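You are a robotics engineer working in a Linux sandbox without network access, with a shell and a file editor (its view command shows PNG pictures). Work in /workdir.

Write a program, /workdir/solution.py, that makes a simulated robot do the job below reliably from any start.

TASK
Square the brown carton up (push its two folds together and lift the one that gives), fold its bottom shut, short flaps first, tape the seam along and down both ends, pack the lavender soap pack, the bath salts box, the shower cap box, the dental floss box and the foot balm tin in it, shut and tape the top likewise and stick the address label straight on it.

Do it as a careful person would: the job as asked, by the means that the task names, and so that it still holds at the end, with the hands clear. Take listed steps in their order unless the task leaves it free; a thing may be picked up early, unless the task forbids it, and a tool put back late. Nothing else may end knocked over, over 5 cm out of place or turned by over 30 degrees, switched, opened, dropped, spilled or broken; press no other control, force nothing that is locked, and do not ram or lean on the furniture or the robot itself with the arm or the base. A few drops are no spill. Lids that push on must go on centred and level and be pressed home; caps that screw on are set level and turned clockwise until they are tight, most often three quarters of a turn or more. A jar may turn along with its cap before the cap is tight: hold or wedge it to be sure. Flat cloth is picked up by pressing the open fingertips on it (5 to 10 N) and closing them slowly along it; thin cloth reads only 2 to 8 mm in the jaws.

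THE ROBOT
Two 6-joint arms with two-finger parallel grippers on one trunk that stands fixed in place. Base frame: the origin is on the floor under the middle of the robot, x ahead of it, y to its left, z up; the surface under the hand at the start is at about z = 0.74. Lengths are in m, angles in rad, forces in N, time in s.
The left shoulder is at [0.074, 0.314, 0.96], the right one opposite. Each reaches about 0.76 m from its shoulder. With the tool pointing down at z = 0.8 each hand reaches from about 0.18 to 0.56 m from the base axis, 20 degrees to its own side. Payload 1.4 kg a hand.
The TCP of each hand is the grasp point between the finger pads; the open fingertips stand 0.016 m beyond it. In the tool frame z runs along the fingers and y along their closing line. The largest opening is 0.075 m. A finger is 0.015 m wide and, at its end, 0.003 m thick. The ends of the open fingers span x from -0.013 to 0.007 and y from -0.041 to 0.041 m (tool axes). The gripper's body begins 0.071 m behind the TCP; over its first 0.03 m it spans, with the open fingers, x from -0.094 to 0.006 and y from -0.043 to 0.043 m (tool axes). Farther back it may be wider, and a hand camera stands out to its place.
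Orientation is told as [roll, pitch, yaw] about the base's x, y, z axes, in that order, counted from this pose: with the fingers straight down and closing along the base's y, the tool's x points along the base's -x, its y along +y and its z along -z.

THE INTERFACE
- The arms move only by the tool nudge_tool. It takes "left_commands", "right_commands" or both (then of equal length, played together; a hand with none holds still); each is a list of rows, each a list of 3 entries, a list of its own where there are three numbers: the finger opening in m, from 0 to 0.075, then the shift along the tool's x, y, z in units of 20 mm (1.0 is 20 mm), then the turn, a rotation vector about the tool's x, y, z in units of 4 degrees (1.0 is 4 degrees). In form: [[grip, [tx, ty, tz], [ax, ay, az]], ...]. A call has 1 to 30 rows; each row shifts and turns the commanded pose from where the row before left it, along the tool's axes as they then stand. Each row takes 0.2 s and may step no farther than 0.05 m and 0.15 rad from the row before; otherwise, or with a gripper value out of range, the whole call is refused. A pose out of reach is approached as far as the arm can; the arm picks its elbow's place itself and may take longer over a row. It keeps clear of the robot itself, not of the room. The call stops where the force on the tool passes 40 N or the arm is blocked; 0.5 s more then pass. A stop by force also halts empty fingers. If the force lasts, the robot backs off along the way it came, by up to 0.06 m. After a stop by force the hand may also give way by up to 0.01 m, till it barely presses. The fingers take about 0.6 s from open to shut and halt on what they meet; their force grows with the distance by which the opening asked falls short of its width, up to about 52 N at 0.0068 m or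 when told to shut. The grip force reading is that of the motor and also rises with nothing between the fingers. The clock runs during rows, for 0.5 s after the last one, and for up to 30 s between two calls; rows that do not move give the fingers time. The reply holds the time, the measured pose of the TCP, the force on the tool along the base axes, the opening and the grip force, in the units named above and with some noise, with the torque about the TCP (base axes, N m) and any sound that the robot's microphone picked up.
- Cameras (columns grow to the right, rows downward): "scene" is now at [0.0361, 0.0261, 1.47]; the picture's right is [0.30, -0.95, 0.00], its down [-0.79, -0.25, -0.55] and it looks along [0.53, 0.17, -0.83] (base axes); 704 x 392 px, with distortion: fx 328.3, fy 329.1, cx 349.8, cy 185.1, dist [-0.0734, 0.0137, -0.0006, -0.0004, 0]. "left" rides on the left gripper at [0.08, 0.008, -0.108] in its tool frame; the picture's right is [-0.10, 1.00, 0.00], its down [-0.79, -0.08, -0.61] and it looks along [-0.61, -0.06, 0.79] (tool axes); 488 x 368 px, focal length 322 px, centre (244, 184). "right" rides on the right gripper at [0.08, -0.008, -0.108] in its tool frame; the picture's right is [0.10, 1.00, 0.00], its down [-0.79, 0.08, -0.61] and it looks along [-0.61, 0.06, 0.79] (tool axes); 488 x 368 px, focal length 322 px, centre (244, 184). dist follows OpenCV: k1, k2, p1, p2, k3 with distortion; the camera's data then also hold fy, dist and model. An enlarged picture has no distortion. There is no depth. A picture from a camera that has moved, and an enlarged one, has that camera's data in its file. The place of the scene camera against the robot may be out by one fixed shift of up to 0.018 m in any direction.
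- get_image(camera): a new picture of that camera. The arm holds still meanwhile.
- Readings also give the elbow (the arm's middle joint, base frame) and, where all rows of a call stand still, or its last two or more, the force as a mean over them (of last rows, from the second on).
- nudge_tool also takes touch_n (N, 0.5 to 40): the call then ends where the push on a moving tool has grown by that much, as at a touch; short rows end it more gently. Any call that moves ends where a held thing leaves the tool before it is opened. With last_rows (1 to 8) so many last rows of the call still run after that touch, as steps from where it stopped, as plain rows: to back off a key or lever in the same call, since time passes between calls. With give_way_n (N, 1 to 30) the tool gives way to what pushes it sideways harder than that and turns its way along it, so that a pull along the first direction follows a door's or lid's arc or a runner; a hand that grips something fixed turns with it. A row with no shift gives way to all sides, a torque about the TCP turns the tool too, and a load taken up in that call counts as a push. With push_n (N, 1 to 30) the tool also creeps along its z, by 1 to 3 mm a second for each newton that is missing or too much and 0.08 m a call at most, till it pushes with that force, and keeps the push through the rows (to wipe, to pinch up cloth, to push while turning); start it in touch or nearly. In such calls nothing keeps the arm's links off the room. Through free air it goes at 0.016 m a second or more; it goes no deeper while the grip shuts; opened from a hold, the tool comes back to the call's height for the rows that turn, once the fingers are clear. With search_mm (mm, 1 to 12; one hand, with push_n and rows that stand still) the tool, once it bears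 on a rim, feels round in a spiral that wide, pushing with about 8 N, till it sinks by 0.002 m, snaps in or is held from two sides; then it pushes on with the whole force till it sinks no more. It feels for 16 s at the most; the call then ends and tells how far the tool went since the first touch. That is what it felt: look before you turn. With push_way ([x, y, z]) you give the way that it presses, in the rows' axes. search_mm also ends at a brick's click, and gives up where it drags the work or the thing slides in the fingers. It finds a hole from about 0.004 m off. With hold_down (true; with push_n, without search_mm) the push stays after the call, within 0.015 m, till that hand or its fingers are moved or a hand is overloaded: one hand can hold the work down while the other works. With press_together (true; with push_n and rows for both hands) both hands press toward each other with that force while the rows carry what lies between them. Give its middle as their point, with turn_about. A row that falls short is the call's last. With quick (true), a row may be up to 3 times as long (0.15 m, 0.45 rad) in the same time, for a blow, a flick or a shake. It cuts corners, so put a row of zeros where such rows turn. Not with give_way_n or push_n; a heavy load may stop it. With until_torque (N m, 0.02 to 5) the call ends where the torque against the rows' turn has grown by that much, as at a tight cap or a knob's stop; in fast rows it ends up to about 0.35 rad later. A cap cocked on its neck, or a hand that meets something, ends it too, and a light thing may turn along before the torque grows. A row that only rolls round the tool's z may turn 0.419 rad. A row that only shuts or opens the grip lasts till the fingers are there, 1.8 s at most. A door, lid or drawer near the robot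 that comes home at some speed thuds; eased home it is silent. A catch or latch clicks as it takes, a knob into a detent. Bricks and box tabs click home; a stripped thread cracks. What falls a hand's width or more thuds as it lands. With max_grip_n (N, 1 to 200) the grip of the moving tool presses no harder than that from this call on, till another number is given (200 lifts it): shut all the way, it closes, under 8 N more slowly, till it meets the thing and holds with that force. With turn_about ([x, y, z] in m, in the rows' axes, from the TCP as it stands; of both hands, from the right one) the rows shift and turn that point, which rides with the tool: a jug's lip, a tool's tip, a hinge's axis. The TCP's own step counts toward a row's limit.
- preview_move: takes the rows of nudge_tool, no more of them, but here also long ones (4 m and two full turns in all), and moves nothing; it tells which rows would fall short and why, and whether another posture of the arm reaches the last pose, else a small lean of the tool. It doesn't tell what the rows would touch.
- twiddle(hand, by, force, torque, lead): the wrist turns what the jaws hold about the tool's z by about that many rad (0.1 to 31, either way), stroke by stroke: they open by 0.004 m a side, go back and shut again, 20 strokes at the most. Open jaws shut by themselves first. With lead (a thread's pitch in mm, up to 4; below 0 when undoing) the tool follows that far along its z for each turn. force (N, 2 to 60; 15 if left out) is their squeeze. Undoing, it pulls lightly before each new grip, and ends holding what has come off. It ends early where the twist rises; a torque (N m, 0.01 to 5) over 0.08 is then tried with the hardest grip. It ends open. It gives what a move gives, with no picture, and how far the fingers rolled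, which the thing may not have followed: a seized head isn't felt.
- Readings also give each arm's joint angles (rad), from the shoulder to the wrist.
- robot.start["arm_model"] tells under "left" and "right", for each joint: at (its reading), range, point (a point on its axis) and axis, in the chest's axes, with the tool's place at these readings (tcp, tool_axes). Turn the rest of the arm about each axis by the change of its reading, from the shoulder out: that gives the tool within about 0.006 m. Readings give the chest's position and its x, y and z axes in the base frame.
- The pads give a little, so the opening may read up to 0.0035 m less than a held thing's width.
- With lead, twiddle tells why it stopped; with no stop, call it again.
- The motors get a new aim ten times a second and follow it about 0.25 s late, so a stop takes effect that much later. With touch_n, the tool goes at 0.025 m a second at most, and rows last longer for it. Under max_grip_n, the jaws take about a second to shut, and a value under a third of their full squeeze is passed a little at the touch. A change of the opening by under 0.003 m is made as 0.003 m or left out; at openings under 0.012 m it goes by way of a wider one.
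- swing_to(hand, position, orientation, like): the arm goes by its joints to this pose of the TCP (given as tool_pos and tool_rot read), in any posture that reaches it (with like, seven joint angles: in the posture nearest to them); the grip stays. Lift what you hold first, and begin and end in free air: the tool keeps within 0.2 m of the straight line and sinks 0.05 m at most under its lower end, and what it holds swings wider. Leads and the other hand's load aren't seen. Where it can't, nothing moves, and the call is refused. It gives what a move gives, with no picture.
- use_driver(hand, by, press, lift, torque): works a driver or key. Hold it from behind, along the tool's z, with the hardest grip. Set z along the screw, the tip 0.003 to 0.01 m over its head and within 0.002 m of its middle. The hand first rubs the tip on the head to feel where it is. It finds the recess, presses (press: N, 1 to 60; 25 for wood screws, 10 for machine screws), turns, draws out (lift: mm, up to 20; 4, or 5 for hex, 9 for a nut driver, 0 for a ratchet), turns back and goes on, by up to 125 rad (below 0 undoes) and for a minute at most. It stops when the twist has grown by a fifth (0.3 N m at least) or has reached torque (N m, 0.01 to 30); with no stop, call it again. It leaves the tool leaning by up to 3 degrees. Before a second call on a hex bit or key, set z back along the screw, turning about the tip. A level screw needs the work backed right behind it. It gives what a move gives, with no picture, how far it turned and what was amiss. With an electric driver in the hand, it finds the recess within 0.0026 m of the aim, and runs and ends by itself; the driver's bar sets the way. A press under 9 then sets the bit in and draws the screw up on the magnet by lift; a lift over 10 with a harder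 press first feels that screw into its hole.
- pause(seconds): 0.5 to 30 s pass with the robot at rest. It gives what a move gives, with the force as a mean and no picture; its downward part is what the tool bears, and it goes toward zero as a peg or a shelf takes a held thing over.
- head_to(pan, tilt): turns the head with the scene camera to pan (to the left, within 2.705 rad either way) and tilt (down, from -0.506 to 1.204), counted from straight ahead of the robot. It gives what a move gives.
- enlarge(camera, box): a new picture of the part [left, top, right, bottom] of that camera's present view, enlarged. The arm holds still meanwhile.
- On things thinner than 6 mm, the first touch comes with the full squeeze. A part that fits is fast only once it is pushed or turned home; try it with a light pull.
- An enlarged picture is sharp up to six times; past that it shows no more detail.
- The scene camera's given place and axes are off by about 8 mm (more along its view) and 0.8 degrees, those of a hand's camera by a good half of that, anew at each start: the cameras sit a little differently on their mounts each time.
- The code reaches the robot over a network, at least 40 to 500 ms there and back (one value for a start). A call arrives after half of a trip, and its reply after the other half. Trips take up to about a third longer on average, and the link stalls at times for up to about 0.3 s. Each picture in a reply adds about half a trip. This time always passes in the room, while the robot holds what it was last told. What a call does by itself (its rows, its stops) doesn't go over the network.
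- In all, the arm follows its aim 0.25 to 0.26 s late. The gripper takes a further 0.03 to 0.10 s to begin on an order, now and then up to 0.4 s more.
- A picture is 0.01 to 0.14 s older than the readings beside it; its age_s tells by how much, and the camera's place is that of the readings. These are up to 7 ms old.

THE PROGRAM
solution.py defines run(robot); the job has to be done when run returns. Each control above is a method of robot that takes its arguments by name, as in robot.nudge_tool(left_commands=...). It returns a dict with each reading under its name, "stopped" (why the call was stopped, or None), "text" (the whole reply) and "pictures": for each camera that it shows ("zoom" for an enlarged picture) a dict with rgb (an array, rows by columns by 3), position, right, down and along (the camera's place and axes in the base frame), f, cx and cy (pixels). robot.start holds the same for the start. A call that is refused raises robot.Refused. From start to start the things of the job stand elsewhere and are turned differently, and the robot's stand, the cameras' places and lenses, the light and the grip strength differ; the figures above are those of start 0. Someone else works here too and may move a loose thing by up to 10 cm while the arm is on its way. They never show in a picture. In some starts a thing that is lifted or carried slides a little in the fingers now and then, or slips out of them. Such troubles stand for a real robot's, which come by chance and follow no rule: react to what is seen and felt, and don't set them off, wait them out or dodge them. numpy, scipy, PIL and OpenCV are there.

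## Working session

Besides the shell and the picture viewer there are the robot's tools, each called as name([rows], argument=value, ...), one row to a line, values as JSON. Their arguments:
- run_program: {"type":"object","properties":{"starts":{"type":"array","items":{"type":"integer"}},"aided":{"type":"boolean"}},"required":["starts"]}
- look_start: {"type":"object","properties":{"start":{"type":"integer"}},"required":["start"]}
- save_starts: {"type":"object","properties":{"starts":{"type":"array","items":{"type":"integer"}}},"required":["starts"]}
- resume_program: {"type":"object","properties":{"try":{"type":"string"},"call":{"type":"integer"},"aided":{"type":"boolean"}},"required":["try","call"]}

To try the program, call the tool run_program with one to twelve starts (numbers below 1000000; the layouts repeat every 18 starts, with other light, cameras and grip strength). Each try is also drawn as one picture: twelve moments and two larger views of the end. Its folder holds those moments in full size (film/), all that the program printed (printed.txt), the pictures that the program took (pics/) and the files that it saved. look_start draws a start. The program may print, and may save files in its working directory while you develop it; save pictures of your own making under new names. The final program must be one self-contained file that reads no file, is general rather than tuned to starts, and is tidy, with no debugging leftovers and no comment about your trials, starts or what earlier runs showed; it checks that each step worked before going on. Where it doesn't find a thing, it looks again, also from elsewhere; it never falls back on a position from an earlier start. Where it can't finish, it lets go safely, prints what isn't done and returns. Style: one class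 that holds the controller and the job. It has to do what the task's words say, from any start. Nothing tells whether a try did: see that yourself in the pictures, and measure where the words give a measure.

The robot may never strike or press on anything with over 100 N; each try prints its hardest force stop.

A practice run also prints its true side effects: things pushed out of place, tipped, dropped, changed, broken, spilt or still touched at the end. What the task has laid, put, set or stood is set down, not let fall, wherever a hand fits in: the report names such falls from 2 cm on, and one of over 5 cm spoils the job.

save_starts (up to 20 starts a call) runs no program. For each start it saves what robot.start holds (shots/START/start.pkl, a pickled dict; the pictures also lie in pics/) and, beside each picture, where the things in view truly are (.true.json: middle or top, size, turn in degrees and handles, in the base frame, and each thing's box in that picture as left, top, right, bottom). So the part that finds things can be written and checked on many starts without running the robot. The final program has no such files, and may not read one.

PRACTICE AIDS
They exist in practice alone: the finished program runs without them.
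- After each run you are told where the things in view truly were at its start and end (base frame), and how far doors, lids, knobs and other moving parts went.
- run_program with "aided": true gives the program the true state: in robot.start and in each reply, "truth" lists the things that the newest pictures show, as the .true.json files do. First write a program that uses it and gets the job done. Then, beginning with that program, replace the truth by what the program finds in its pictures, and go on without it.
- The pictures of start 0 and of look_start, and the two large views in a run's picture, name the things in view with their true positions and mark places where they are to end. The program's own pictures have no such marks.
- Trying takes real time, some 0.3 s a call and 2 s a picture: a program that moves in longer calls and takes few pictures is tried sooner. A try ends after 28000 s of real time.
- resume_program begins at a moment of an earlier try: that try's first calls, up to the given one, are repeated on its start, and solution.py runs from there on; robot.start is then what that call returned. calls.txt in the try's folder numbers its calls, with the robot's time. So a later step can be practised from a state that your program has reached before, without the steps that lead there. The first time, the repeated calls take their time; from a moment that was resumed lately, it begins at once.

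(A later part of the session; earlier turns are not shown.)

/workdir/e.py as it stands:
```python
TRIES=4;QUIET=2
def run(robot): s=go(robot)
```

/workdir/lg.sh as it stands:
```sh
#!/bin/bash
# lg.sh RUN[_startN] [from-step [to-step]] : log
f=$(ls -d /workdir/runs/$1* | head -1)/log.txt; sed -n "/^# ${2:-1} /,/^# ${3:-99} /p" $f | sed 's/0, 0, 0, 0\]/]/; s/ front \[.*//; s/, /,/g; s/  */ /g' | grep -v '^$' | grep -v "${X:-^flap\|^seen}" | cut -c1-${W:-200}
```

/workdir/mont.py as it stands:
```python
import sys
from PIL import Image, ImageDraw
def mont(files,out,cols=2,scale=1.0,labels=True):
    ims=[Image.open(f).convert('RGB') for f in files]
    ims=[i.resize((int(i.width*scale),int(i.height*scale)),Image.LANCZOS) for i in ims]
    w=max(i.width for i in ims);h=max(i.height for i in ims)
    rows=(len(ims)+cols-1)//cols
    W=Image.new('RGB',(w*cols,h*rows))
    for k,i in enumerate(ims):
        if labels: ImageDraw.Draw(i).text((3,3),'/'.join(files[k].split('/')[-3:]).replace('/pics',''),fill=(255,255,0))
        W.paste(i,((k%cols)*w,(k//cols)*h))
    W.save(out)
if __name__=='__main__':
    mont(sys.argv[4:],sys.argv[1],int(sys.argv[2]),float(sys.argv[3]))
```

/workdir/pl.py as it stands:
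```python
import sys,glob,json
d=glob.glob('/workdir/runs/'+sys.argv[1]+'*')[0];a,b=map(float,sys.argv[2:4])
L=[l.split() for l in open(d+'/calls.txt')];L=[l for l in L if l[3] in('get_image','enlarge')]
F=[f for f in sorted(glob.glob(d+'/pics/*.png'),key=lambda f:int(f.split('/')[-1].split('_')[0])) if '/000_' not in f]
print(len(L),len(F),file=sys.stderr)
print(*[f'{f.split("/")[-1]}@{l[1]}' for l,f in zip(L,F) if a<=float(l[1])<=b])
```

```bash
cd /workdir && W=200 X='^seen\|^\[ \|^!ripple' ./lg.sh 120_start69 | sed -n '/^# 6/,$p' | head -90; sed -n '/^def corner_grip/,/^$/p' src/a_head.py; grep -n 'CORNER_GRIP\|TIPPING_RANGES' src/a_head.py
```

```text
# 6 taping the bottom t=448 cpu=67
!here [94.754 88.662 0.05 88.349 29.016 22.054 -0.056 25.37 -0.082 29.949 34.25 89.189] [-65]
!there [ 0.503 -0.057 145.054 89.22 77.656 0.046 76.414 29.858 29.508 -0.06 42.229 -0.041 -59.382 53.604 107.137] [12]
!drag 1 [5] left 0 [ 0.08 1. 63. ] [503,-57,145] [0]
!glance left [-2,-1,1] [-1,0,-1,0] [6,99]
flap l[75,-42,84]F[-2,-1,-1]w2.5 r[-314,364,137]F[0,0,3]w23.7 BBF=46.4 C[584,-23,867]y104t90 FBF=44.1 
!survey [503,-57,866] [145,88] [44,94,46,93,] [97]
!survey [503,-57,866] [145,88] [45,94,47,93,] [97]
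!here [ 90.75 85.134 0.05 80.834 34.17 28.425 -0.058 37.158 -0.036 -55.077 54.747 84.35 ] [13]
!canturn [6]
found gun r [466,-341,49] [22,15,2] 21
!glance left [1,-3,-1] [-2,0,-2,0] [13,92]
!survey [502,-55,866] [145,88] [90,94,90,92,] [100]
shut l[73,3,46]F[4,0,19]w34.7 r[-147,292,-42]F[0,0,-1]w21.9 C[547,-14,866]y143t90 
!open [(19666,10),(7806,0)]
!survey [502,-56,866] [145,88] [90,94,90,92,] [95]
!taped [24,26,24,26,24,25,26,26,26,25,25,24,25,26,25,25,25,25,25,25,26]
!tail [24,21,21,21,22,21,10,10,10,10,10,10,11,10,10,10]
# 7 turning the carton over t=665 cpu=97
!end [6] right 2 1 [ 0.03 49.07 0.47 -0.11 -59.34 -0.06 -0.34 -24.65 0.45 0.1 -15.21]
!hold [ -0.03 -0.06 -47.76 27.09 120.99] [13]
!glance right [3,-3,-3] [0,0,1,-1] [15,100]
MOVED brown carton [3,0,-2,5,-1] stand_on_end:2055 turn_over:2116
flap l[-20,53,-56]F[0,0,-12]w39.6 r[-103,72,101]F[-5,-1,-1]w0.0 C[550,-16,866]y147t90 
flap l[-481,-241,-135]F[0,0,-1]w40.3 r[-136,78,95]F[-1,0,0]w12.0 C[550,-15,866]y147t90 
? step 7 the flap is not between the fingers turn_over:2116 stand_on_end:2063 check_flap:1885
!survey [511,-58,866] [-31,92] [2,0,1,0,90,90,90,90] [95]
!survey [511,-58,866] [-31,92] [2,0,1,0,90,90,90,90] [95]
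!end [6] right 2 1 [ 0.03 49.06 0.47 -0.1 -57.03 -0.03 -0.79 -16.63 0.49 0.01 -51.25]
!hold [ -0.05 -0.06 -62.1 32.43 118.24] [13]
~ [-1,1,-3,3,-1,-1]!glance right [-1,-3,0] [0,0,2,0] [12,100]
MOVED brown carton [3,8,2,7,0] stand_on_end:2055 turn_over:2116
MOVED brown carton [-3,6,-1,3,0] stand_on_end:2057 turn_over:2116
flap l[-42,50,-59]F[0,0,-12]w39.6 r[-93,78,99]F[-1,0,0]w0.0 BTF=3.4 C[550,-2,866]y157t90 
flap l[-471,-274,-134]F[0,0,1]w40.3 r[-135,76,94]F[0,0,0]w12.0 C[550,0,866]y158t90 
? step 7 the flap is not between the fingers turn_over:2116 stand_on_end:2063 check_flap:1885
!cmdgap [196,181,8] let_go 2732
!survey [523,-50,866] [-21,92] [2,0,1,-1,90,90,90,90] [94]
!survey [523,-50,866] [-21,92] [2,0,1,-1,90,90,90,90] [94]
!end [6] right 2 1 [ 0.03 49.07 0.48 -0.07 -52.79 -0.04 -0.24 -13.03 0.46 0.04 -43.05]
!hold [ -0.04 -0.05 -73.69 37.25 128.49] [13]
!glance right [-1,-3,0] [0,0,2,0] [9,100]
MOVED brown carton [-2,9,4,7,0] stand_on_end:2055 turn_over:2116
MOVED brown carton [-14,18,-5,9,0] stand_on_end:2057 turn_over:2116
flap l[-42,47,-58]F[0,-1,-13]w39.6 r[-86,84,96]F[2,1,2]w0.0 BTF=4.3 C[534,25,866]y173t90 
flap l[-422,-341,-134]F[0,0,0]w40.3 r[-135,74,92]F[-1,0,0]w12.0 C[532,25,866]y173t90 
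? step 7 the flap is not between the fingers turn_over:2116 stand_on_end:2063 check_flap:1885
!cmdgap [237,181,4] let_go 2732
!survey [524,-30,866] [-5,92] [3,0,3,-2,90,90,90,90] [94]
!survey [524,-30,866] [-5,92] [3,0,3,-2,90,90,90,90] [94]
!end [-1000] left 0 0 0
? step 7 there is no room to turn the carton over turn_over:2116 stand_on_end:2048 demand:888
def corner_grip(wall, end, height, tilt):
    """The tool at one end of a long flap, reaching in through the slot between the flaps."""
    return flap_frame(90.0, wall, 0.0) @ flap_grip(end * CORNER_GRIP, height, end, 180 - tilt)

408:CORNER_GRIP = 0.089
409:TIPPING_RANGES = [(-0.08, 0.08), (-1, 1), SKEWS, (0.3, 0.55), (-0.28, 0.15), (-120, 120)]
435:    return flap_frame(90.0, wall, 0.0) @ flap_grip(end * CORNER_GRIP, height, end, 180 - tilt)
```

```bash
cd /workdir && for d in runs/11[07]_start* runs/120_start*; do echo -n "${d#runs/} "; sed -n '/^# 7/,/^# 8/p' $d/log.txt 2>/dev/null | grep -m6 '^!end\|^!hold\|^flap\|^MOVED brown\|^?' | sed 's/  */ /g; s/, /,/g' | awk '/^!end/{printf "E%s %s %s %s | ",$2,$3,$4,$5} /^!hold/{printf "H %s %s %s %s %s %s| ",$2,$3,$4,$5,$6,$7} /^MOVED/{printf "M%s | ",$4} /^\?/{printf "? | "}'; echo; done | cut -c1-190
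```

```text
110_start14 E[6] right 0 -1 | H [ -0. 0.05 -62.61 48.45 144.27]| M[14,-8,-3,6,0] | 
110_start15 E[6] right 2 1 | H [ -0.05 -0.06 -40.66 25.05 98.56]| M[1,-5,-1,-1,0] | ? | ? | 
110_start2 E[4] right 0 -1 | ? | M[1,-5,1,-1,0] | 
110_start36 E[6] right 0 -1 | H [ 0.03 0.06 -36.99 31.7 112.86]| M[1,-5,0,-1,-1] | 
110_start37 E[6] right 0 -1 | H [ -0.05 0.05 -56.26 55. 124.18]| M[-2,-4,1,-1,0] | 
110_start39 E[5] right 0 -1 | M[0,-1,-1,18,1] | 
110_start40 E[5] right 0 -1 | H [ 0.06 0.06 -45.01 55. -11.61]| M[3,-5,1,-1,0] | 
110_start41 E[6] right 0 -1 | H [ -0.05 0.05 -50.76 49.09 111.| M[-2,0,0,-9,0] | 
110_start43 E[6] right 0 -1 | H [ -0.02 0.05 -34.56 25.2 41.96]| M[1,-4,1,1,3] | M[0,0,-2,4,0] | 
110_start46 
110_start53 E[6] right 0 -1 | H [ -0.05 0.06 -55.25 54.69 122.57]| M[1,-4,0,-2,2] | 
110_start9 E[6] right 0 -1 | H [ -0.05 0.05 -55.26 51.47 114.51]| M[-2,-4,1,-1,0] | 
117_start13 E[5] right 0 -1 | H [ -0.05 0.06 -63.91 42.26 103.52]| M[0,0,0,-4,0] | 
117_start14 E[6] right 0 -1 | H [ -0.03 0.05 -66.76 47.9 135.84]| M[0,-1,-1,4,0] | 
117_start37 E[6] right 0 -1 | H [ -0.03 0.05 -67.03 51.33 145.27]| M[-1,-4,-3,0,-1] | M[0,-4,1,-1,0] | 
117_start41 E[6] right 0 -1 | ? | 
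117_start46 E[6] right 0 -1 | H [ -0.04 0.06 -61.99 39.91 80.44]| 
117_start53 
117_start57 E[5] right 0 -1 | H [ 0.04 0.06 -21.01 34.07 69.03]| M[2,-4,1,0,1] | 
117_start58 E[4] right 0 -1 | M[-4,-5,-1,0,2] | M[11,1,1,-1,-1] | 
117_start6 
117_start62 
117_start65 E[6] right 0 -1 | H [ 0.02 0.05 -54.02 55. 23.16]| 
117_start66 E[6] right 0 -1 | H [ 0.07 0.06 -32.39 39.94 -67.55]| M[0,0,0,-4,0] | 
120_start67 E[5] right 0 -1 | H [ -0.02 0.06 -64.63 48.78 151.33]| 
120_start69 E[6] right 2 1 | H [ -0.03 -0.06 -47.76 27.09 120.99]| M[3,0,-2,5,-1] | ? | 
120_start70 E[6] right 0 -1 | H [ 0.05 0.06 -30.65 52.06 116.91]| M[-2,-4,0,0,2] | 
120_start71 E[6] right 0 -1 | H [ 0.02 0.06 -45.89 55. 137.22]| M[-2,-4,0,0,0] | 
120_start72 E[6] right 0 -1 | H [ -0.06 0.01 -30.21 20.28 -55.08]| M[4,-8,1,-2,2] | 
120_start74 E[6] right 0 -1 | H [ -0.04 0.06 25.2 18.31 -67.09]| M[3,-6,0,2,0] | 
120_start75 E[4] right 0 -1 | H [ -0.04 0.06 -65.09 41.65 91.75]| M[3,-4,1,2,0] | 
120_start77 E[6] right 0 -1 | H [ 0.01 0.06 -48.8 51.54 136.75]| M[3,-5,1,0,0] | 
120_start79 E[6] right 0 -1 | H [ -0.03 0.05 17.8 23.2 -48.48]| M[-3,-4,0,2,0] | M[2,-4,1,0,0] | 
120_start80 
120_start81 E[6] right 0 -1 | H [ -0.05 0.06 -47.41 51.61 110.07]| ? | M[2,-3,7,0,-1] | 
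120_start82 E[5] right 0 -1 | H [ 0.05 0.06 -23.72 35.25 97.8| M[-1,-5,0,0,2] | 
```

```bash
cd /workdir && for d in runs/11[07]_start* runs/120_start*; do echo -n "${d#runs/} "; sed -n '/^# 7/,/^# 8/p' $d/log.txt 2>/dev/null | grep -m2 '^flap\|^!glance' | sed 's/  */ /g; s/, /,/g; s/^.*!glance right//' | awk '/^flap/{printf "%s %s %s %s %s",$2,$3,$4,$5,$6} !/^flap/{printf "%s ",$1}'; echo; done | cut -c1-170; python3 pl.py 120_start69 665 760 | head -30
```

```text
110_start14 [-2,3,-1] l[-7,-50,-56]F[-1,0,-13]w40.0 r[-93,-74,104]F[0,0,2]w2.6 C[479,-137,866]y148t90 RTF=21 
110_start15 [2,1,-2] l[-54,53,-60]F[-1,0,-12]w39.5 r[-92,77,104]F[0,-1,3]w2.9 C[520,-53,866]y132t90 LBF=94.8 RTF=27.6
110_start2 [-3,0,-1] l[-40,-56,-53]F[0,0,-11]w39.7 r[-96,-75,101]F[0,-1,3]w2.6 C[500,55,866]y166t89 LBF=93 RTF=15.5
110_start36 [0,-1,-2] l[26,-55,-57]F[0,0,-12]w39.2 r[-95,-76,102]F[-1,-1,0]w2.4 C[517,-31,866]y152t90 RTF=15.4 
110_start37 [-1,-1,-2] l[-55,-50,-64]F[1,0,-13]w38.9 r[-94,-77,102]F[-1,-1,1]w2.6 C[495,-198,866]y134t90 LBF=93.9 RTF=16.8
110_start39 [-4,3,0] l[51,-54,-59]F[-1,0,-13]w39.4 r[-95,-76,102]F[-1,-1,1]w2.7 C[527,-26,867]y143t90 RTF=15.5 
110_start40 [-3,3,-1] l[49,-48,-52]F[-2,0,-14]w39.9 r[-94,-77,98]F[-1,0,0]w2.5 C[530,-73,866]y146t90 LBF=94.1 RTF=20.5
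110_start41 l[-48,-55,-61]F[0,0,-12]w39.1 r[-92,-74,101]F[-1,0,0]w2.6 C[528,-153,866]y139t90 RBF=93.2 RTF=17.6l[-579,-341,-134]F[0,0,0]w40.0 r[-90,-73,100]F[0,-1,1]w2.5 C
110_start43 l[-21,-56,-53]F[0,0,-11]w40.0 r[-93,-75,103]F[0,-1,1]w2.5 C[499,-18,866]y152t89 RTF=19.3 l[-149,162,660]F[-2,0,0]w40.5 r[-87,-77,92]F[-1,0,0]w2.5 C[437,-275,8
110_start46 
110_start53 [0,4,0] l[-50,-56,-64]F[1,0,-13]w39.6 r[-93,-75,102]F[-1,-1,1]w2.7 C[454,-205,866]y130t90 LBF=95.2 RTF=18.3
110_start9 [3,-6,-4] l[-52,-55,-63]F[1,0,-13]w38.9 r[-93,-77,101]F[-1,-1,1]w2.5 C[491,-153,866]y133t90 RTF=18.4 
117_start13 [-2,0,-2] l[-48,-55,-61]F[0,0,-12]w38.7 r[-93,-77,101]F[0,-2,2]w2.6 C[479,-130,866]y148t90 RTF=18.8 
117_start14 [-2,4,-1] l[-30,-54,-57]F[-1,0,-12]w39.2 r[-93,-74,102]F[-1,0,1]w2.6 C[481,-149,866]y146t90 RBF=93.1 RTF=22.2
117_start37 [-1,0,-2] l[-35,-53,-59]F[1,1,-13]w39.2 r[-92,-76,102]F[0,-1,1]w2.6 C[480,-163,866]y143t90 LBF=93.4 RBF=94.7
117_start41 [-1,4,0] l[-45,-58,-58]F[0,0,-11]w38.9 r[-94,-72,96]F[-1,0,1]w2.6 C[494,-79,866]y155t90 LBF=95.2 RBF=93.2
117_start46 [-1,1,-2] l[-39,-56,-59]F[-1,0,-11]w39.0 r[-93,-77,100]F[-1,0,0]w2.5 C[477,-102,866]y148t90 LBF=93.4 RBF=93.1
117_start53 
117_start57 [-6,7,-1] l[34,-56,-58]F[1,0,-12]w38.8 r[-96,-73,103]F[-1,0,0]w2.4 C[512,-6,866]y149t90 LBF=93 RTF=14.7
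117_start58 [-4,6,0] l[12,-52,-63]F[0,0,-13]w39.3 r[-99,-76,90]F[-6,3,-4]w2.4 C[488,-101,866]y143t90 FTF=-3.9 LBF=93.6
117_start6 
117_start62 
117_start65 [-2,3,-1] l[24,-53,-61]F[1,1,-12]w39.9 r[-93,-76,99]F[-2,0,0]w2.4 C[477,-130,866]y147t90 RBF=93.2 RTF=21.7
117_start66 l[65,-54,-61]F[0,0,-13]w39.1 r[-95,-75,105]F[-1,-1,2]w2.5 C[510,-68,866]y152t90 LBF=93.2 RTF=16.2l[-459,-386,-132]F[0,0,1]w39.7 r[-93,-75,104]F[0,-1,2]w2.5 C[
120_start67 [0,3,0] l[-20,-54,-59]F[1,0,-13]w39.2 r[-92,-76,102]F[0,0,1]w2.5 C[478,-149,866]y146t90 LBF=94.2 RTF=17.9
120_start69 [3,-3,-3] l[-20,53,-56]F[0,0,-12]w39.6 r[-103,72,101]F[-5,-1,-1]w0.0 C[550,-16,866]y147t90  
120_start70 [-4,5,0] l[49,-53,-61]F[0,0,-12]w38.7 r[-95,-75,102]F[-2,0,1]w2.4 C[531,-111,866]y141t90 RTF=14.7 
120_start71 l[16,-57,-62]F[1,0,-13]w39.1 r[-92,-74,101]F[0,-1,1]w2.8 C[449,-205,866]y134t90 LBF=95.4 RTF=22.6l[-596,-354,-132]F[0,0,1]w39.8 r[-91,-76,100]F[0,-1,2]w2.5 C[
120_start72 [0,-1,-3] l[-68,-12,-56]F[0,0,-13]w39.0 r[-97,-76,102]F[-2,0,0]w2.5 C[537,-48,867]y145t90 LBF=94.2 RBF=95.4
120_start74 [-1,-4,-4] l[-44,-53,-52]F[0,0,-10]w39.1 r[-98,-77,102]F[-2,0,0]w2.4 C[503,56,866]y158t90 RTF=13.7 
120_start75 [-5,6,0] l[-44,-55,-61]F[1,1,-11]w38.9 r[-97,-75,104]F[-2,0,0]w2.4 C[511,-4,866]y152t90 RTF=8.8 
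120_start77 [-2,5,-2] l[16,-54,-59]F[1,1,-12]w39.6 r[-94,-74,99]F[-2,0,0]w2.6 C[511,-144,866]y141t90 LBF=93.6 RBF=93.6
120_start79 [-2,-2,-3] l[-29,-52,-54]F[0,0,-10]w39.6 r[-95,-77,102]F[-1,-1,0]w2.4 C[509,-18,866]y147t90 RTF=17 
120_start80 
120_start81 [-2,-2,-3] l[-50,-55,-63]F[0,0,-12]w39.0 r[-98,-77,101]F[-3,0,-1]w2.3 C[509,-149,866]y130t90 RBF=96.6 RTF=10
120_start82 [-3,6,0] l[52,-56,-56]F[-1,0,-12]w39.9 r[-93,-74,103]F[-1,-1,1]w2.4 C[483,-108,866]y149t90 LBF=93 RTF=17.1
360_right.png@690.0 368_zoom.png@706.3 375_zoom.png@719.9 382_right.png@754.367 67
```

```bash
cd /workdir && ls runs/120_start69/pics | tail -12; python3 pl.py 110_start15 600 800; python3 mont.py v/a.png 2 1.5 runs/120_start69/pics/360_right.png runs/120_start69/pics/382_right.png; grep -n '' runs/120_start69/calls.txt | sed -n '355,368p' | cut -c1-150
```

```text
390_zoom.json
390_zoom.png
398_zoom.json
398_zoom.png
404_right.json
404_right.png
413_zoom.json
413_zoom.png
420_zoom.json
420_zoom.png
421_zoom.json
421_zoom.png
370_zoom.png@685.7 371_zoom.png@686.1 378_right.png@704.2 385_zoom.png@712.3 397_zoom.png@734.9 403_right.png@754.1 412_zoom.png@771.7 415_left.png@779.4
355:355 820.3 s nudge_tool
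356:356 821.9 s nudge_tool
357:357 822.0 s get_image
358:358 825.7 s nudge_tool
359:359 827.0 s nudge_tool
360:360 827.9 s nudge_tool
361:361 831.2 s nudge_tool
362:362 833.3 s nudge_tool
363:363 837.7 s nudge_tool
364:364 838.6 s swing_to
365:365 838.8 s enlarge
366:366 840.2 s nudge_tool
367:367 841.5 s nudge_tool
368:368 843.2 s nudge_tool135 135
```

View /workdir/v/a.png

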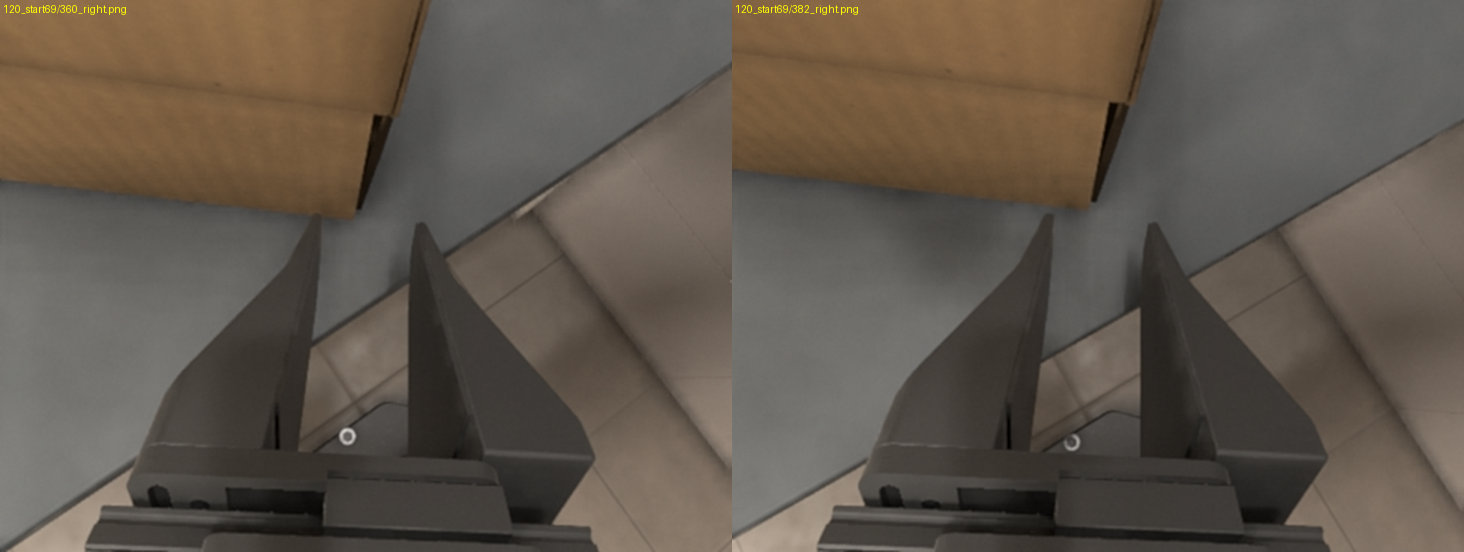

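```bash
cd /workdir && cat pl.py; for r in 120_start75 120_start71 120_start81 120_start74; do t=$(grep '^# 7' runs/$r/log.txt | sed 's/.*t=\([0-9]*\).*/\1/'); echo $r $t; python3 pl.py $r $t $((t+50)); grep -A3 '^# 7' runs/$r/log.txt | grep survey | head -1; sed -n '/^# 7/,/^# 8/p' runs/$r/log.txt | grep -m3 'glance\|survey' | cut -c1-150; done; sed -n '/^# 7/,$p' runs/120_start69/log.txt | head -12 | cut -c1-170;  sed -n '/^def carton_panels/,/^$/p' src/a_head.py
```

```text
import sys,glob,json
d=glob.glob('/workdir/runs/'+sys.argv[1]+'*')[0];a,b=map(float,sys.argv[2:4])
L=[l.split() for l in open(d+'/calls.txt')];L=[l for l in L if l[3] in('get_image','enlarge')]
F=[f for f in sorted(glob.glob(d+'/pics/*.png'),key=lambda f:int(f.split('/')[-1].split('_')[0])) if '/000_' not in f]
print(len(L),len(F),file=sys.stderr)
print(*[f'{f.split("/")[-1]}@{l[1]}' for l,f in zip(L,F) if a<=float(l[1])<=b])
120_start75 678
351_right.png@707.5 360_zoom.png@727.2
!glance right [-5, 6, 0] [0, 0, 0, 0] [16, 76]
!survey [404, -249, 853] [13, 90] [-2, -1, 3, 0, 90, 90, 90, 90] [79] front [480, -237, 856]
!glance left [-4, 0, 1] [0, 0, 0, 0] [4, 78]
120_start71 719
371_right.png@740.7 382_zoom.png@765.3
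~ [0, 1, -3, 2, 0, -1]!glance right [-3, 4, -1] [0, 0, 0, 0] [10, 81]
!survey [353, -161, 854] [-36, 90] [1, 0, 2, 2, 90, 90, 90, 90] [91] front [429, -170, 855]
!glance left [-5, -1, 2] [0, 0, 0, 0] [8, 85]
120_start81 747
376_right.png@783.7
!glance right [-2, -2, -3] [-1, 0, 0, 0] [8, 73]
!survey [395, -274, 853] [-72, 90] [-2, 0, 3, 0, 90, 90, 90, 90] [94] front [472, -270, 854]
!glance left [-1, -1, 2] [0, 0, -1, 0] [9, 80]
120_start74 677
370_right.png@702.1 380_zoom.png@721.2
!glance right [-1, -4, -4] [0, 0, 0, 0] [10, 89]
!survey [324, -173, 854] [-1, 90] [-1, 2, 1, 0, 90, 90, 90, 90] [85] front [395, -143, 856]
!glance left [0, 2, 0] [-1, -1, 0, 0] [8, 81]
# 7 turning the carton over t=665 cpu=97
!end [6] right 2 1 [  0.03  49.07   0.47  -0.11 -59.34  -0.06  -0.34 -24.65   0.45   0.1  -15.21]
!hold [ -0.03  -0.06 -47.76  27.09 120.99] [13]
!glance right [3, -3, -3] [0, 0, 1, -1] [15, 100]
!ripple 11(2) -70(0) -3(2) 11(4)
MOVED brown carton [3, 0, -2, 5, -1] stand_on_end:2055 turn_over:2116
flap l[-20,53,-56]F[0,0,-12]w39.6 r[-103,72,101]F[-5,-1,-1]w0.0 C[550,-16,866]y147t90 
flap l[-481,-241,-135]F[0,0,-1]w40.3 r[-136,78,95]F[-1,0,0]w12.0 C[550,-15,866]y147t90 
? step 7 the flap is not between the fingers turn_over:2116 stand_on_end:2063 check_flap:1885
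!survey [511, -58, 866] [-31, 92] [2, 0, 1, 0, 90, 90, 90, 90] [95] front [553, 6, 866]
!ripple -8(5) 1(3) 9(9) 2(8)
!survey [511, -58, 866] [-31, 92] [2, 0, 1, 0, 90, 90, 90, 90] [95] front [553, 6, 866]
def carton_panels(shear, flaps=np.zeros((2, 4))):
    """The four walls, the upper flaps and the lower flaps as blocks."""
    halves = [LENGTH / 2, WIDTH / 2] * 2
    walls = [block((-half - 0.001, -CARD, -HINGE[i % 2]), (half + 0.001, 0, HINGE[i % 2]), wall_frame(shear, i))
             for i, half in enumerate(halves)]
    return walls + [block((SLOT - half, -CARD / 2, 0), (half - SLOT, CARD / 2, FLAP),
                          flap_frame(shear, i, flaps[end][i], end))
                    for end in (UPPER, LOWER) for i, half in enumerate(halves)]
143 143
130 130
139 139
138 138
```

```bash
cd /workdir && python3 mont.py v/a.png 3 1.0 runs/120_start75/pics/351_right.png runs/120_start71/pics/371_right.png runs/120_start81/pics/376_right.png runs/120_start74/pics/370_right.png runs/110_start15/pics/378_right.png runs/120_start69/pics/404_right.png; sed -n '/^# 7/,/^# 8/p' runs/110_start15/log.txt | cut -c1-170 | head -20; grep -n -B1 -A14 '    def steps\|    def play' src/b_motion.py | head -80; sed -n '/^def bend_for/,/^$/p' src/a_head.py
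```

```text
# 7 turning the carton over t=687 cpu=138
!end [6] right 2 1 [  0.03  49.07   0.5   -0.2  -39.01   0.01  -0.45  -1.51   0.47   0.05 -30.83]
!hold [ -0.05  -0.06 -40.66  25.05  98.56] [14]
!glance right [2, 1, -2] [0, 0, 0, 0] [11, 69]
!ripple -70(0) -70(0) -4(6) 1(4)
!cmdgap [11, 366, 70] stand_on_end 1982
!cmdgap [11, 366, 70] stand_on_end 1984
flap l[-54,53,-60]F[-1,0,-12]w39.5 r[-92,77,104]F[0,-1,3]w2.9 C[520,-53,866]y132t90 LBF=94.8 RTF=27.6 
MOVED brown carton [1, -5, -1, -1, 0] ease_off:1927 stand_on_end:1988 turn_over:2043
?said left hand out of reach, approached as far as the arm can: row 1 (row 1: the arm would meet the other arm; shor travel:938 park:1340 stand_on_end:1989
~ [245, 71, -96, -21, -45, 172]?desync left [1224, 856, -860, -215, -313, 1029]
? step 7 it found no way there; nothing moved turn_over:2043 stand_on_end:1989 park:1340 travel:949
?said left hand out of reach, approached as far as the arm can: row 1 (row 1: the arm would meet the other arm; shor travel:938 park:1340 let_go:2541
~ [245, 71, -95, -21, -45, 172]?desync left [1225, 856, -859, -210, -312, 1030]
MOVED brown carton [21, -8, -1, 4, 0] grip:782 release:2078 let_go:2537
!survey [493, -103, 866] [-44, 93] [0, 0, 1, 11, 90, 90, 90, 90] [94] front [548, -50, 866]
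!ripple -19(5) -34(2) 32(5) 67(9)
!survey [493, -103, 866] [-44, 93] [0, 0, 1, 11, 90, 90, 90, 90] [94] front [548, -50, 866]
!ripple -19(5) -34(2) 32(5) 67(7)
seen l[-536,-211,-134]F[0,0,0]w62.1 r[43,398,-133]F[0,0,1]w24.6 C[542,-64,866]y135t90 LBF=94.8 
86-
87:    def play(self, steps, **options):
88-        """Plays joint steps for one hand or both together."""
89-        count = max(map(len, steps.values()))
90-        parts = {hand: self.rows_for(hand, s + s[-1:] * (count - len(s))) for hand, s in steps.items()}
91-        self.dcheck()
92-        rows = {hand: [] for hand in steps}
93-        for k in range(count):
94-            longest = max(len(parts[hand][k]) for hand in steps)
95-            for hand in steps:
96-                part = parts[hand][k]
97-                rows[hand] += part + [[part[-1][0], [0, 0, 0], [0, 0, 0]]] * (longest - len(part))
98-        for first in range(0, max(map(len, rows.values())), 30):
99-            commands = {hand + '_commands': r[first:first + 30] for hand, r in rows.items()}
100-            self.state.update(self.robot.nudge_tool(**commands, **options))
101-            self.dwatch()
--
106-
107:    def steps(self, hand, poses, opening=None, push=None):
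108-        q, margin = inverse(hand, np.array(poses))
109-        if margin.min() < -0.15:
110-            raise Trouble(f'the {hand} hand cannot reach that far')
111-        pushes = push if np.ndim(push) == 2 else [push] * len(q)
112-        return [(one, self.opening[hand] if opening is None else opening, push) for one, push in zip(q, pushes)]
113-
114-    def follow(self, hand, poses, opening=None, push=None, **options):
115-        self.play({hand: self.steps(hand, poses, opening, push)}, **options)
116-
117-    def grip(self, hand, opening, **options):
118-        self.follow(hand, [self.aimed(hand)] * 2, opening, **options)
119-
120-    def move(self, hand, goal, step=0.02, opening=None, push=None, **options):
121-        """Moves one hand in a straight line."""
def bend_for(hand, q, push):
    """How far the joints give under a push: a force, then its place on the tool, then a moment."""
    if push is None:
        return 0
    points, axes, tcp, R = chain(hand, q)
    size = push.shape[-1]
    at = tcp + (R @ (Z * TIP if size == 3 else push[..., 3:6])[..., None])[..., 0]
    torques = (np.cross(axes, at[..., None, :] - points) * push[..., None, :3]).sum(-1)
    return (torques + ((axes * push[..., None, 6:]).sum(-1) if size == 9 else 0)) / STIFFNESS
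```

View /workdir/v/a.png

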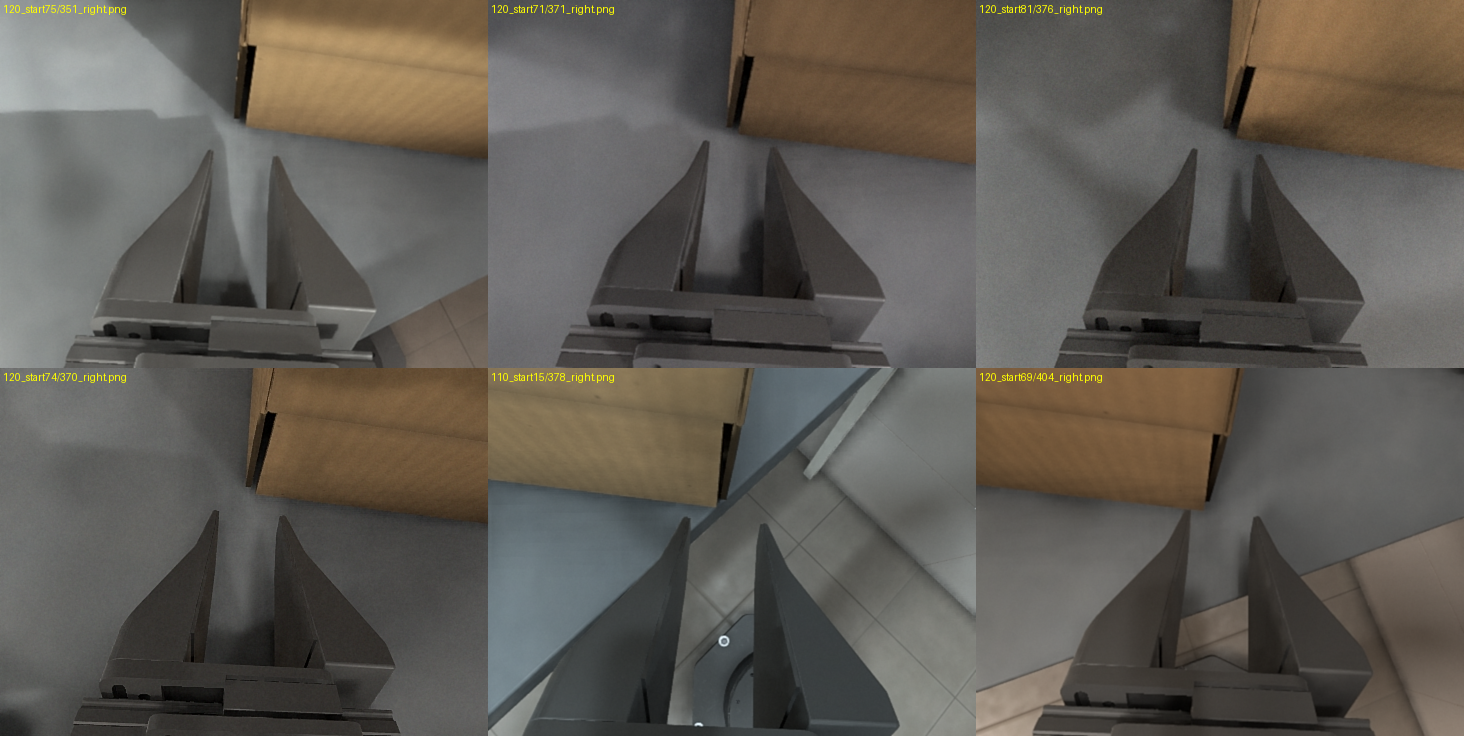

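```bash
cd /workdir && cat /tmp/d17.py; cat dry.py | head -60; ls runs/120_start69/*.pkl; cat mk.sh
```

```text
import sys,runpy
src=open('/workdir/dry.py').read().split("args=[a for")[0]
exec(src)
def mk(i):
    d=Dry(i);p=Packer(d);p.look_round();return p
"dry run of solution.py on a perfect, contact-free robot: dry.py [-q] start..."
import glob,json,sys,pickle,numpy as np,runpy,os,io,contextlib,traceback
os.environ['OMP_NUM_THREADS']='1'
os.makedirs('/tmp/dry',exist_ok=True);os.chdir('/tmp/dry');g=runpy.run_path(os.environ.get('SOL','/workdir/solution.py'));globals().update({k:v for k,v in g.items() if not k.startswith('__')})
CORNER={0:(598,213),1:(560,60),2:(490,250),3:(608,225),4:(603,58),5:(552,113),6:(471,-239),7:(517,217),8:(602,103),9:(491,183),10:(551,44),11:(507,56),12:(559,145),13:(552,47),14:(542,47),15:(642,222),16:(543,74),17:(510,88)}
def truths(i):
    out={}
    for j in [i]+list(range(i%18,200,18)):
        for f in sorted(glob.glob(f'/workdir/shots/{j}/pics/*.true.json'),reverse=True):
            t=json.load(open(f));t=t if isinstance(t,list) else [v for v in t.values() if isinstance(v,list)][0]
            for x in t:
                if 'centre' in x: out.setdefault(x['name'],x)
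    return out
class Dry:
    class Refused(Exception): pass
    def __init__(s,i):
        s.i=i;s.start=pickle.load(open('/workdir/shots/%s/start.pkl'%(i if i<36 else i%18),'rb'));s.pics=s.start['pictures']
        s.T={h:pose(s.start[h+'_tool_pos'],Rotation.from_euler('xyz',s.start[h+'_tool_rot']).as_matrix()@DOWN) for h in HANDS}
        if 'STATE' in g:
            import base64;d=pickle.loads(base64.b64decode(STATE));s.T=dict(d['command'])
            for h in HANDS:s.start[h+'_grip_width']=d['opening'][h]
        s.n=0;s.start.update(s.rep())
    def rep(s):
        r={"stopped":None,"text":"(rip"}
        for h in HANDS: r[h+'_tool_pos']=list(s.T[h][:3,3]);r[h+'_tool_rot']=list(Rotation.from_matrix(s.T[h][:3,:3]@DOWN).as_euler('xyz'))
        return r
    def nudge_tool(s,**k):
        s.n+=1;r={}
        for h in HANDS:
            for gq,t,a in k.get(h+'_commands',[]): s.T[h]=s.T[h]@pose(np.array(t)*.02,from_rotvec(np.array(a)*4*DEG));r[h+'_grip_width']=max(gq,.069*(gq==.056),0 if any(f.name=='stick_label' for f in traceback.extract_stack()) else .003)
        return {**s.rep(),**r}
    def pause(s,**k): return s.rep()
    head_to=preview_move=swing_to=pause
def look_round(s):
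    i=s.robot.i;s.park(*HANDS);f=f'/workdir/lay/{i%18}.pkl'
    if os.path.exists(f):
        d=pickle.load(open(f,'rb'));s.table=d['table']
        for n,T in d['things'].items(): s.put(n,T)
    else:
        s.table=flat_pose(*vec(*CORNER[i%18])/1e3,-45*(i%18==6));T=truths(i)
        for n in [*THINGS,'carton']:
            t=T.get({'carton':'brown carton','gun':'blue tape gun','label':'address label'}.get(n,n))
            if t is None: F=s.table@{'label':moved(.12,-.37,0),'gun':moved(-.08,-.6,0),'carton':moved(-.1,-.25,0)@spun(Z,-90)}.get(n,moved(-.1,.3,0))
            else: F=flat_pose(*t['centre'][:2],t['yaw']);F=F@moved(.075,0,0) if n=='carton' else F@spun(Z,90) if n=='label' else F
            s.put(n,F)
    s.room['furniture']=placed(s.table,FURNITURE)
P=Packer;P.look_round=look_round;P.survey=lambda s,p,*a,**k:[1.0]*len(p);P.roll_up=lambda s,seam,p:s.steer_from(vec(.106,0,.012));P.roll_down=lambda s,seam,p:s.steer_from(vec(-ROLLED,0,-.006))
P.rollrep=P.rep=P.dsave=P.hand_picture=P.scene_picture=P.dfound=P.dlog=lambda *a,**k:0
P.find=lambda s,n:s.things[n];P.still_there=P.holding=P.taped=P.labelled=P.lies_in_carton=P.carton_stays=lambda *a,**k:True
def lic(s,n):
    sp=next(r[n] for r in ROWS if n in r);s.packed[n],=placed(inv(s.carton)@floor_of(s.carton)@moved(sp,ROW,0),[box_of(GOODS[n])]);s.park(*HANDS);return True
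P.lies_in_carton=lic
def lo(s,*a,**k):
    s.park(*HANDS)
    if a==(5,) and not s.flaps[0].any(): s.flaps[0]=(0,4,0,9)
P.look_over=lo
P.where_held=lambda s,name,grasp:grasp
P.labelled=lambda s:label_place(s.carton,1,1)
P.find=lambda s,n:s.things[n]
P.glance=lambda s,h:0;P.read_flaps=lambda s,*a:[True]*4;P.flap_left_open=lambda s:False;P.dheld=lambda *a:0
runs/120_start69/s1.pkl
runs/120_start69/s2.pkl
runs/120_start69/s3.pkl
runs/120_start69/s4.pkl
runs/120_start69/s5.pkl
runs/120_start69/s6.pkl
runs/120_start69/s7.pkl
#!/bin/bash
# mk.sh e.py [run tag]  : with run+tag embeds that saved state and prints the call to resume from
cd /workdir; cat src/[a-w]_*.py src/x_dev.py "$1" > solution.py
if [ -n "$2" ]; then python3 - "$2" "$3" <<'PY'
import sys,glob,base64,pickle,re
d=glob.glob('/workdir/runs/'+sys.argv[1]+'*')[0];f=glob.glob(d+'/**/'+sys.argv[2]+'.pkl',recursive=True)[0];b=open(f,'rb').read()
open('/workdir/solution.py','a').write('\nSTATE=%r\n'%base64.b64encode(b))
c=pickle.loads(b)['_clock'];print(d,c,[l.strip()[:70] for l in open(d+'/calls.txt') if 'pause' in l and any(abs(float(x)-c)<.8 for x in re.findall(r'\d+\.\d+',l))])
PY
fi
python3 -m py_compile solution.py
```

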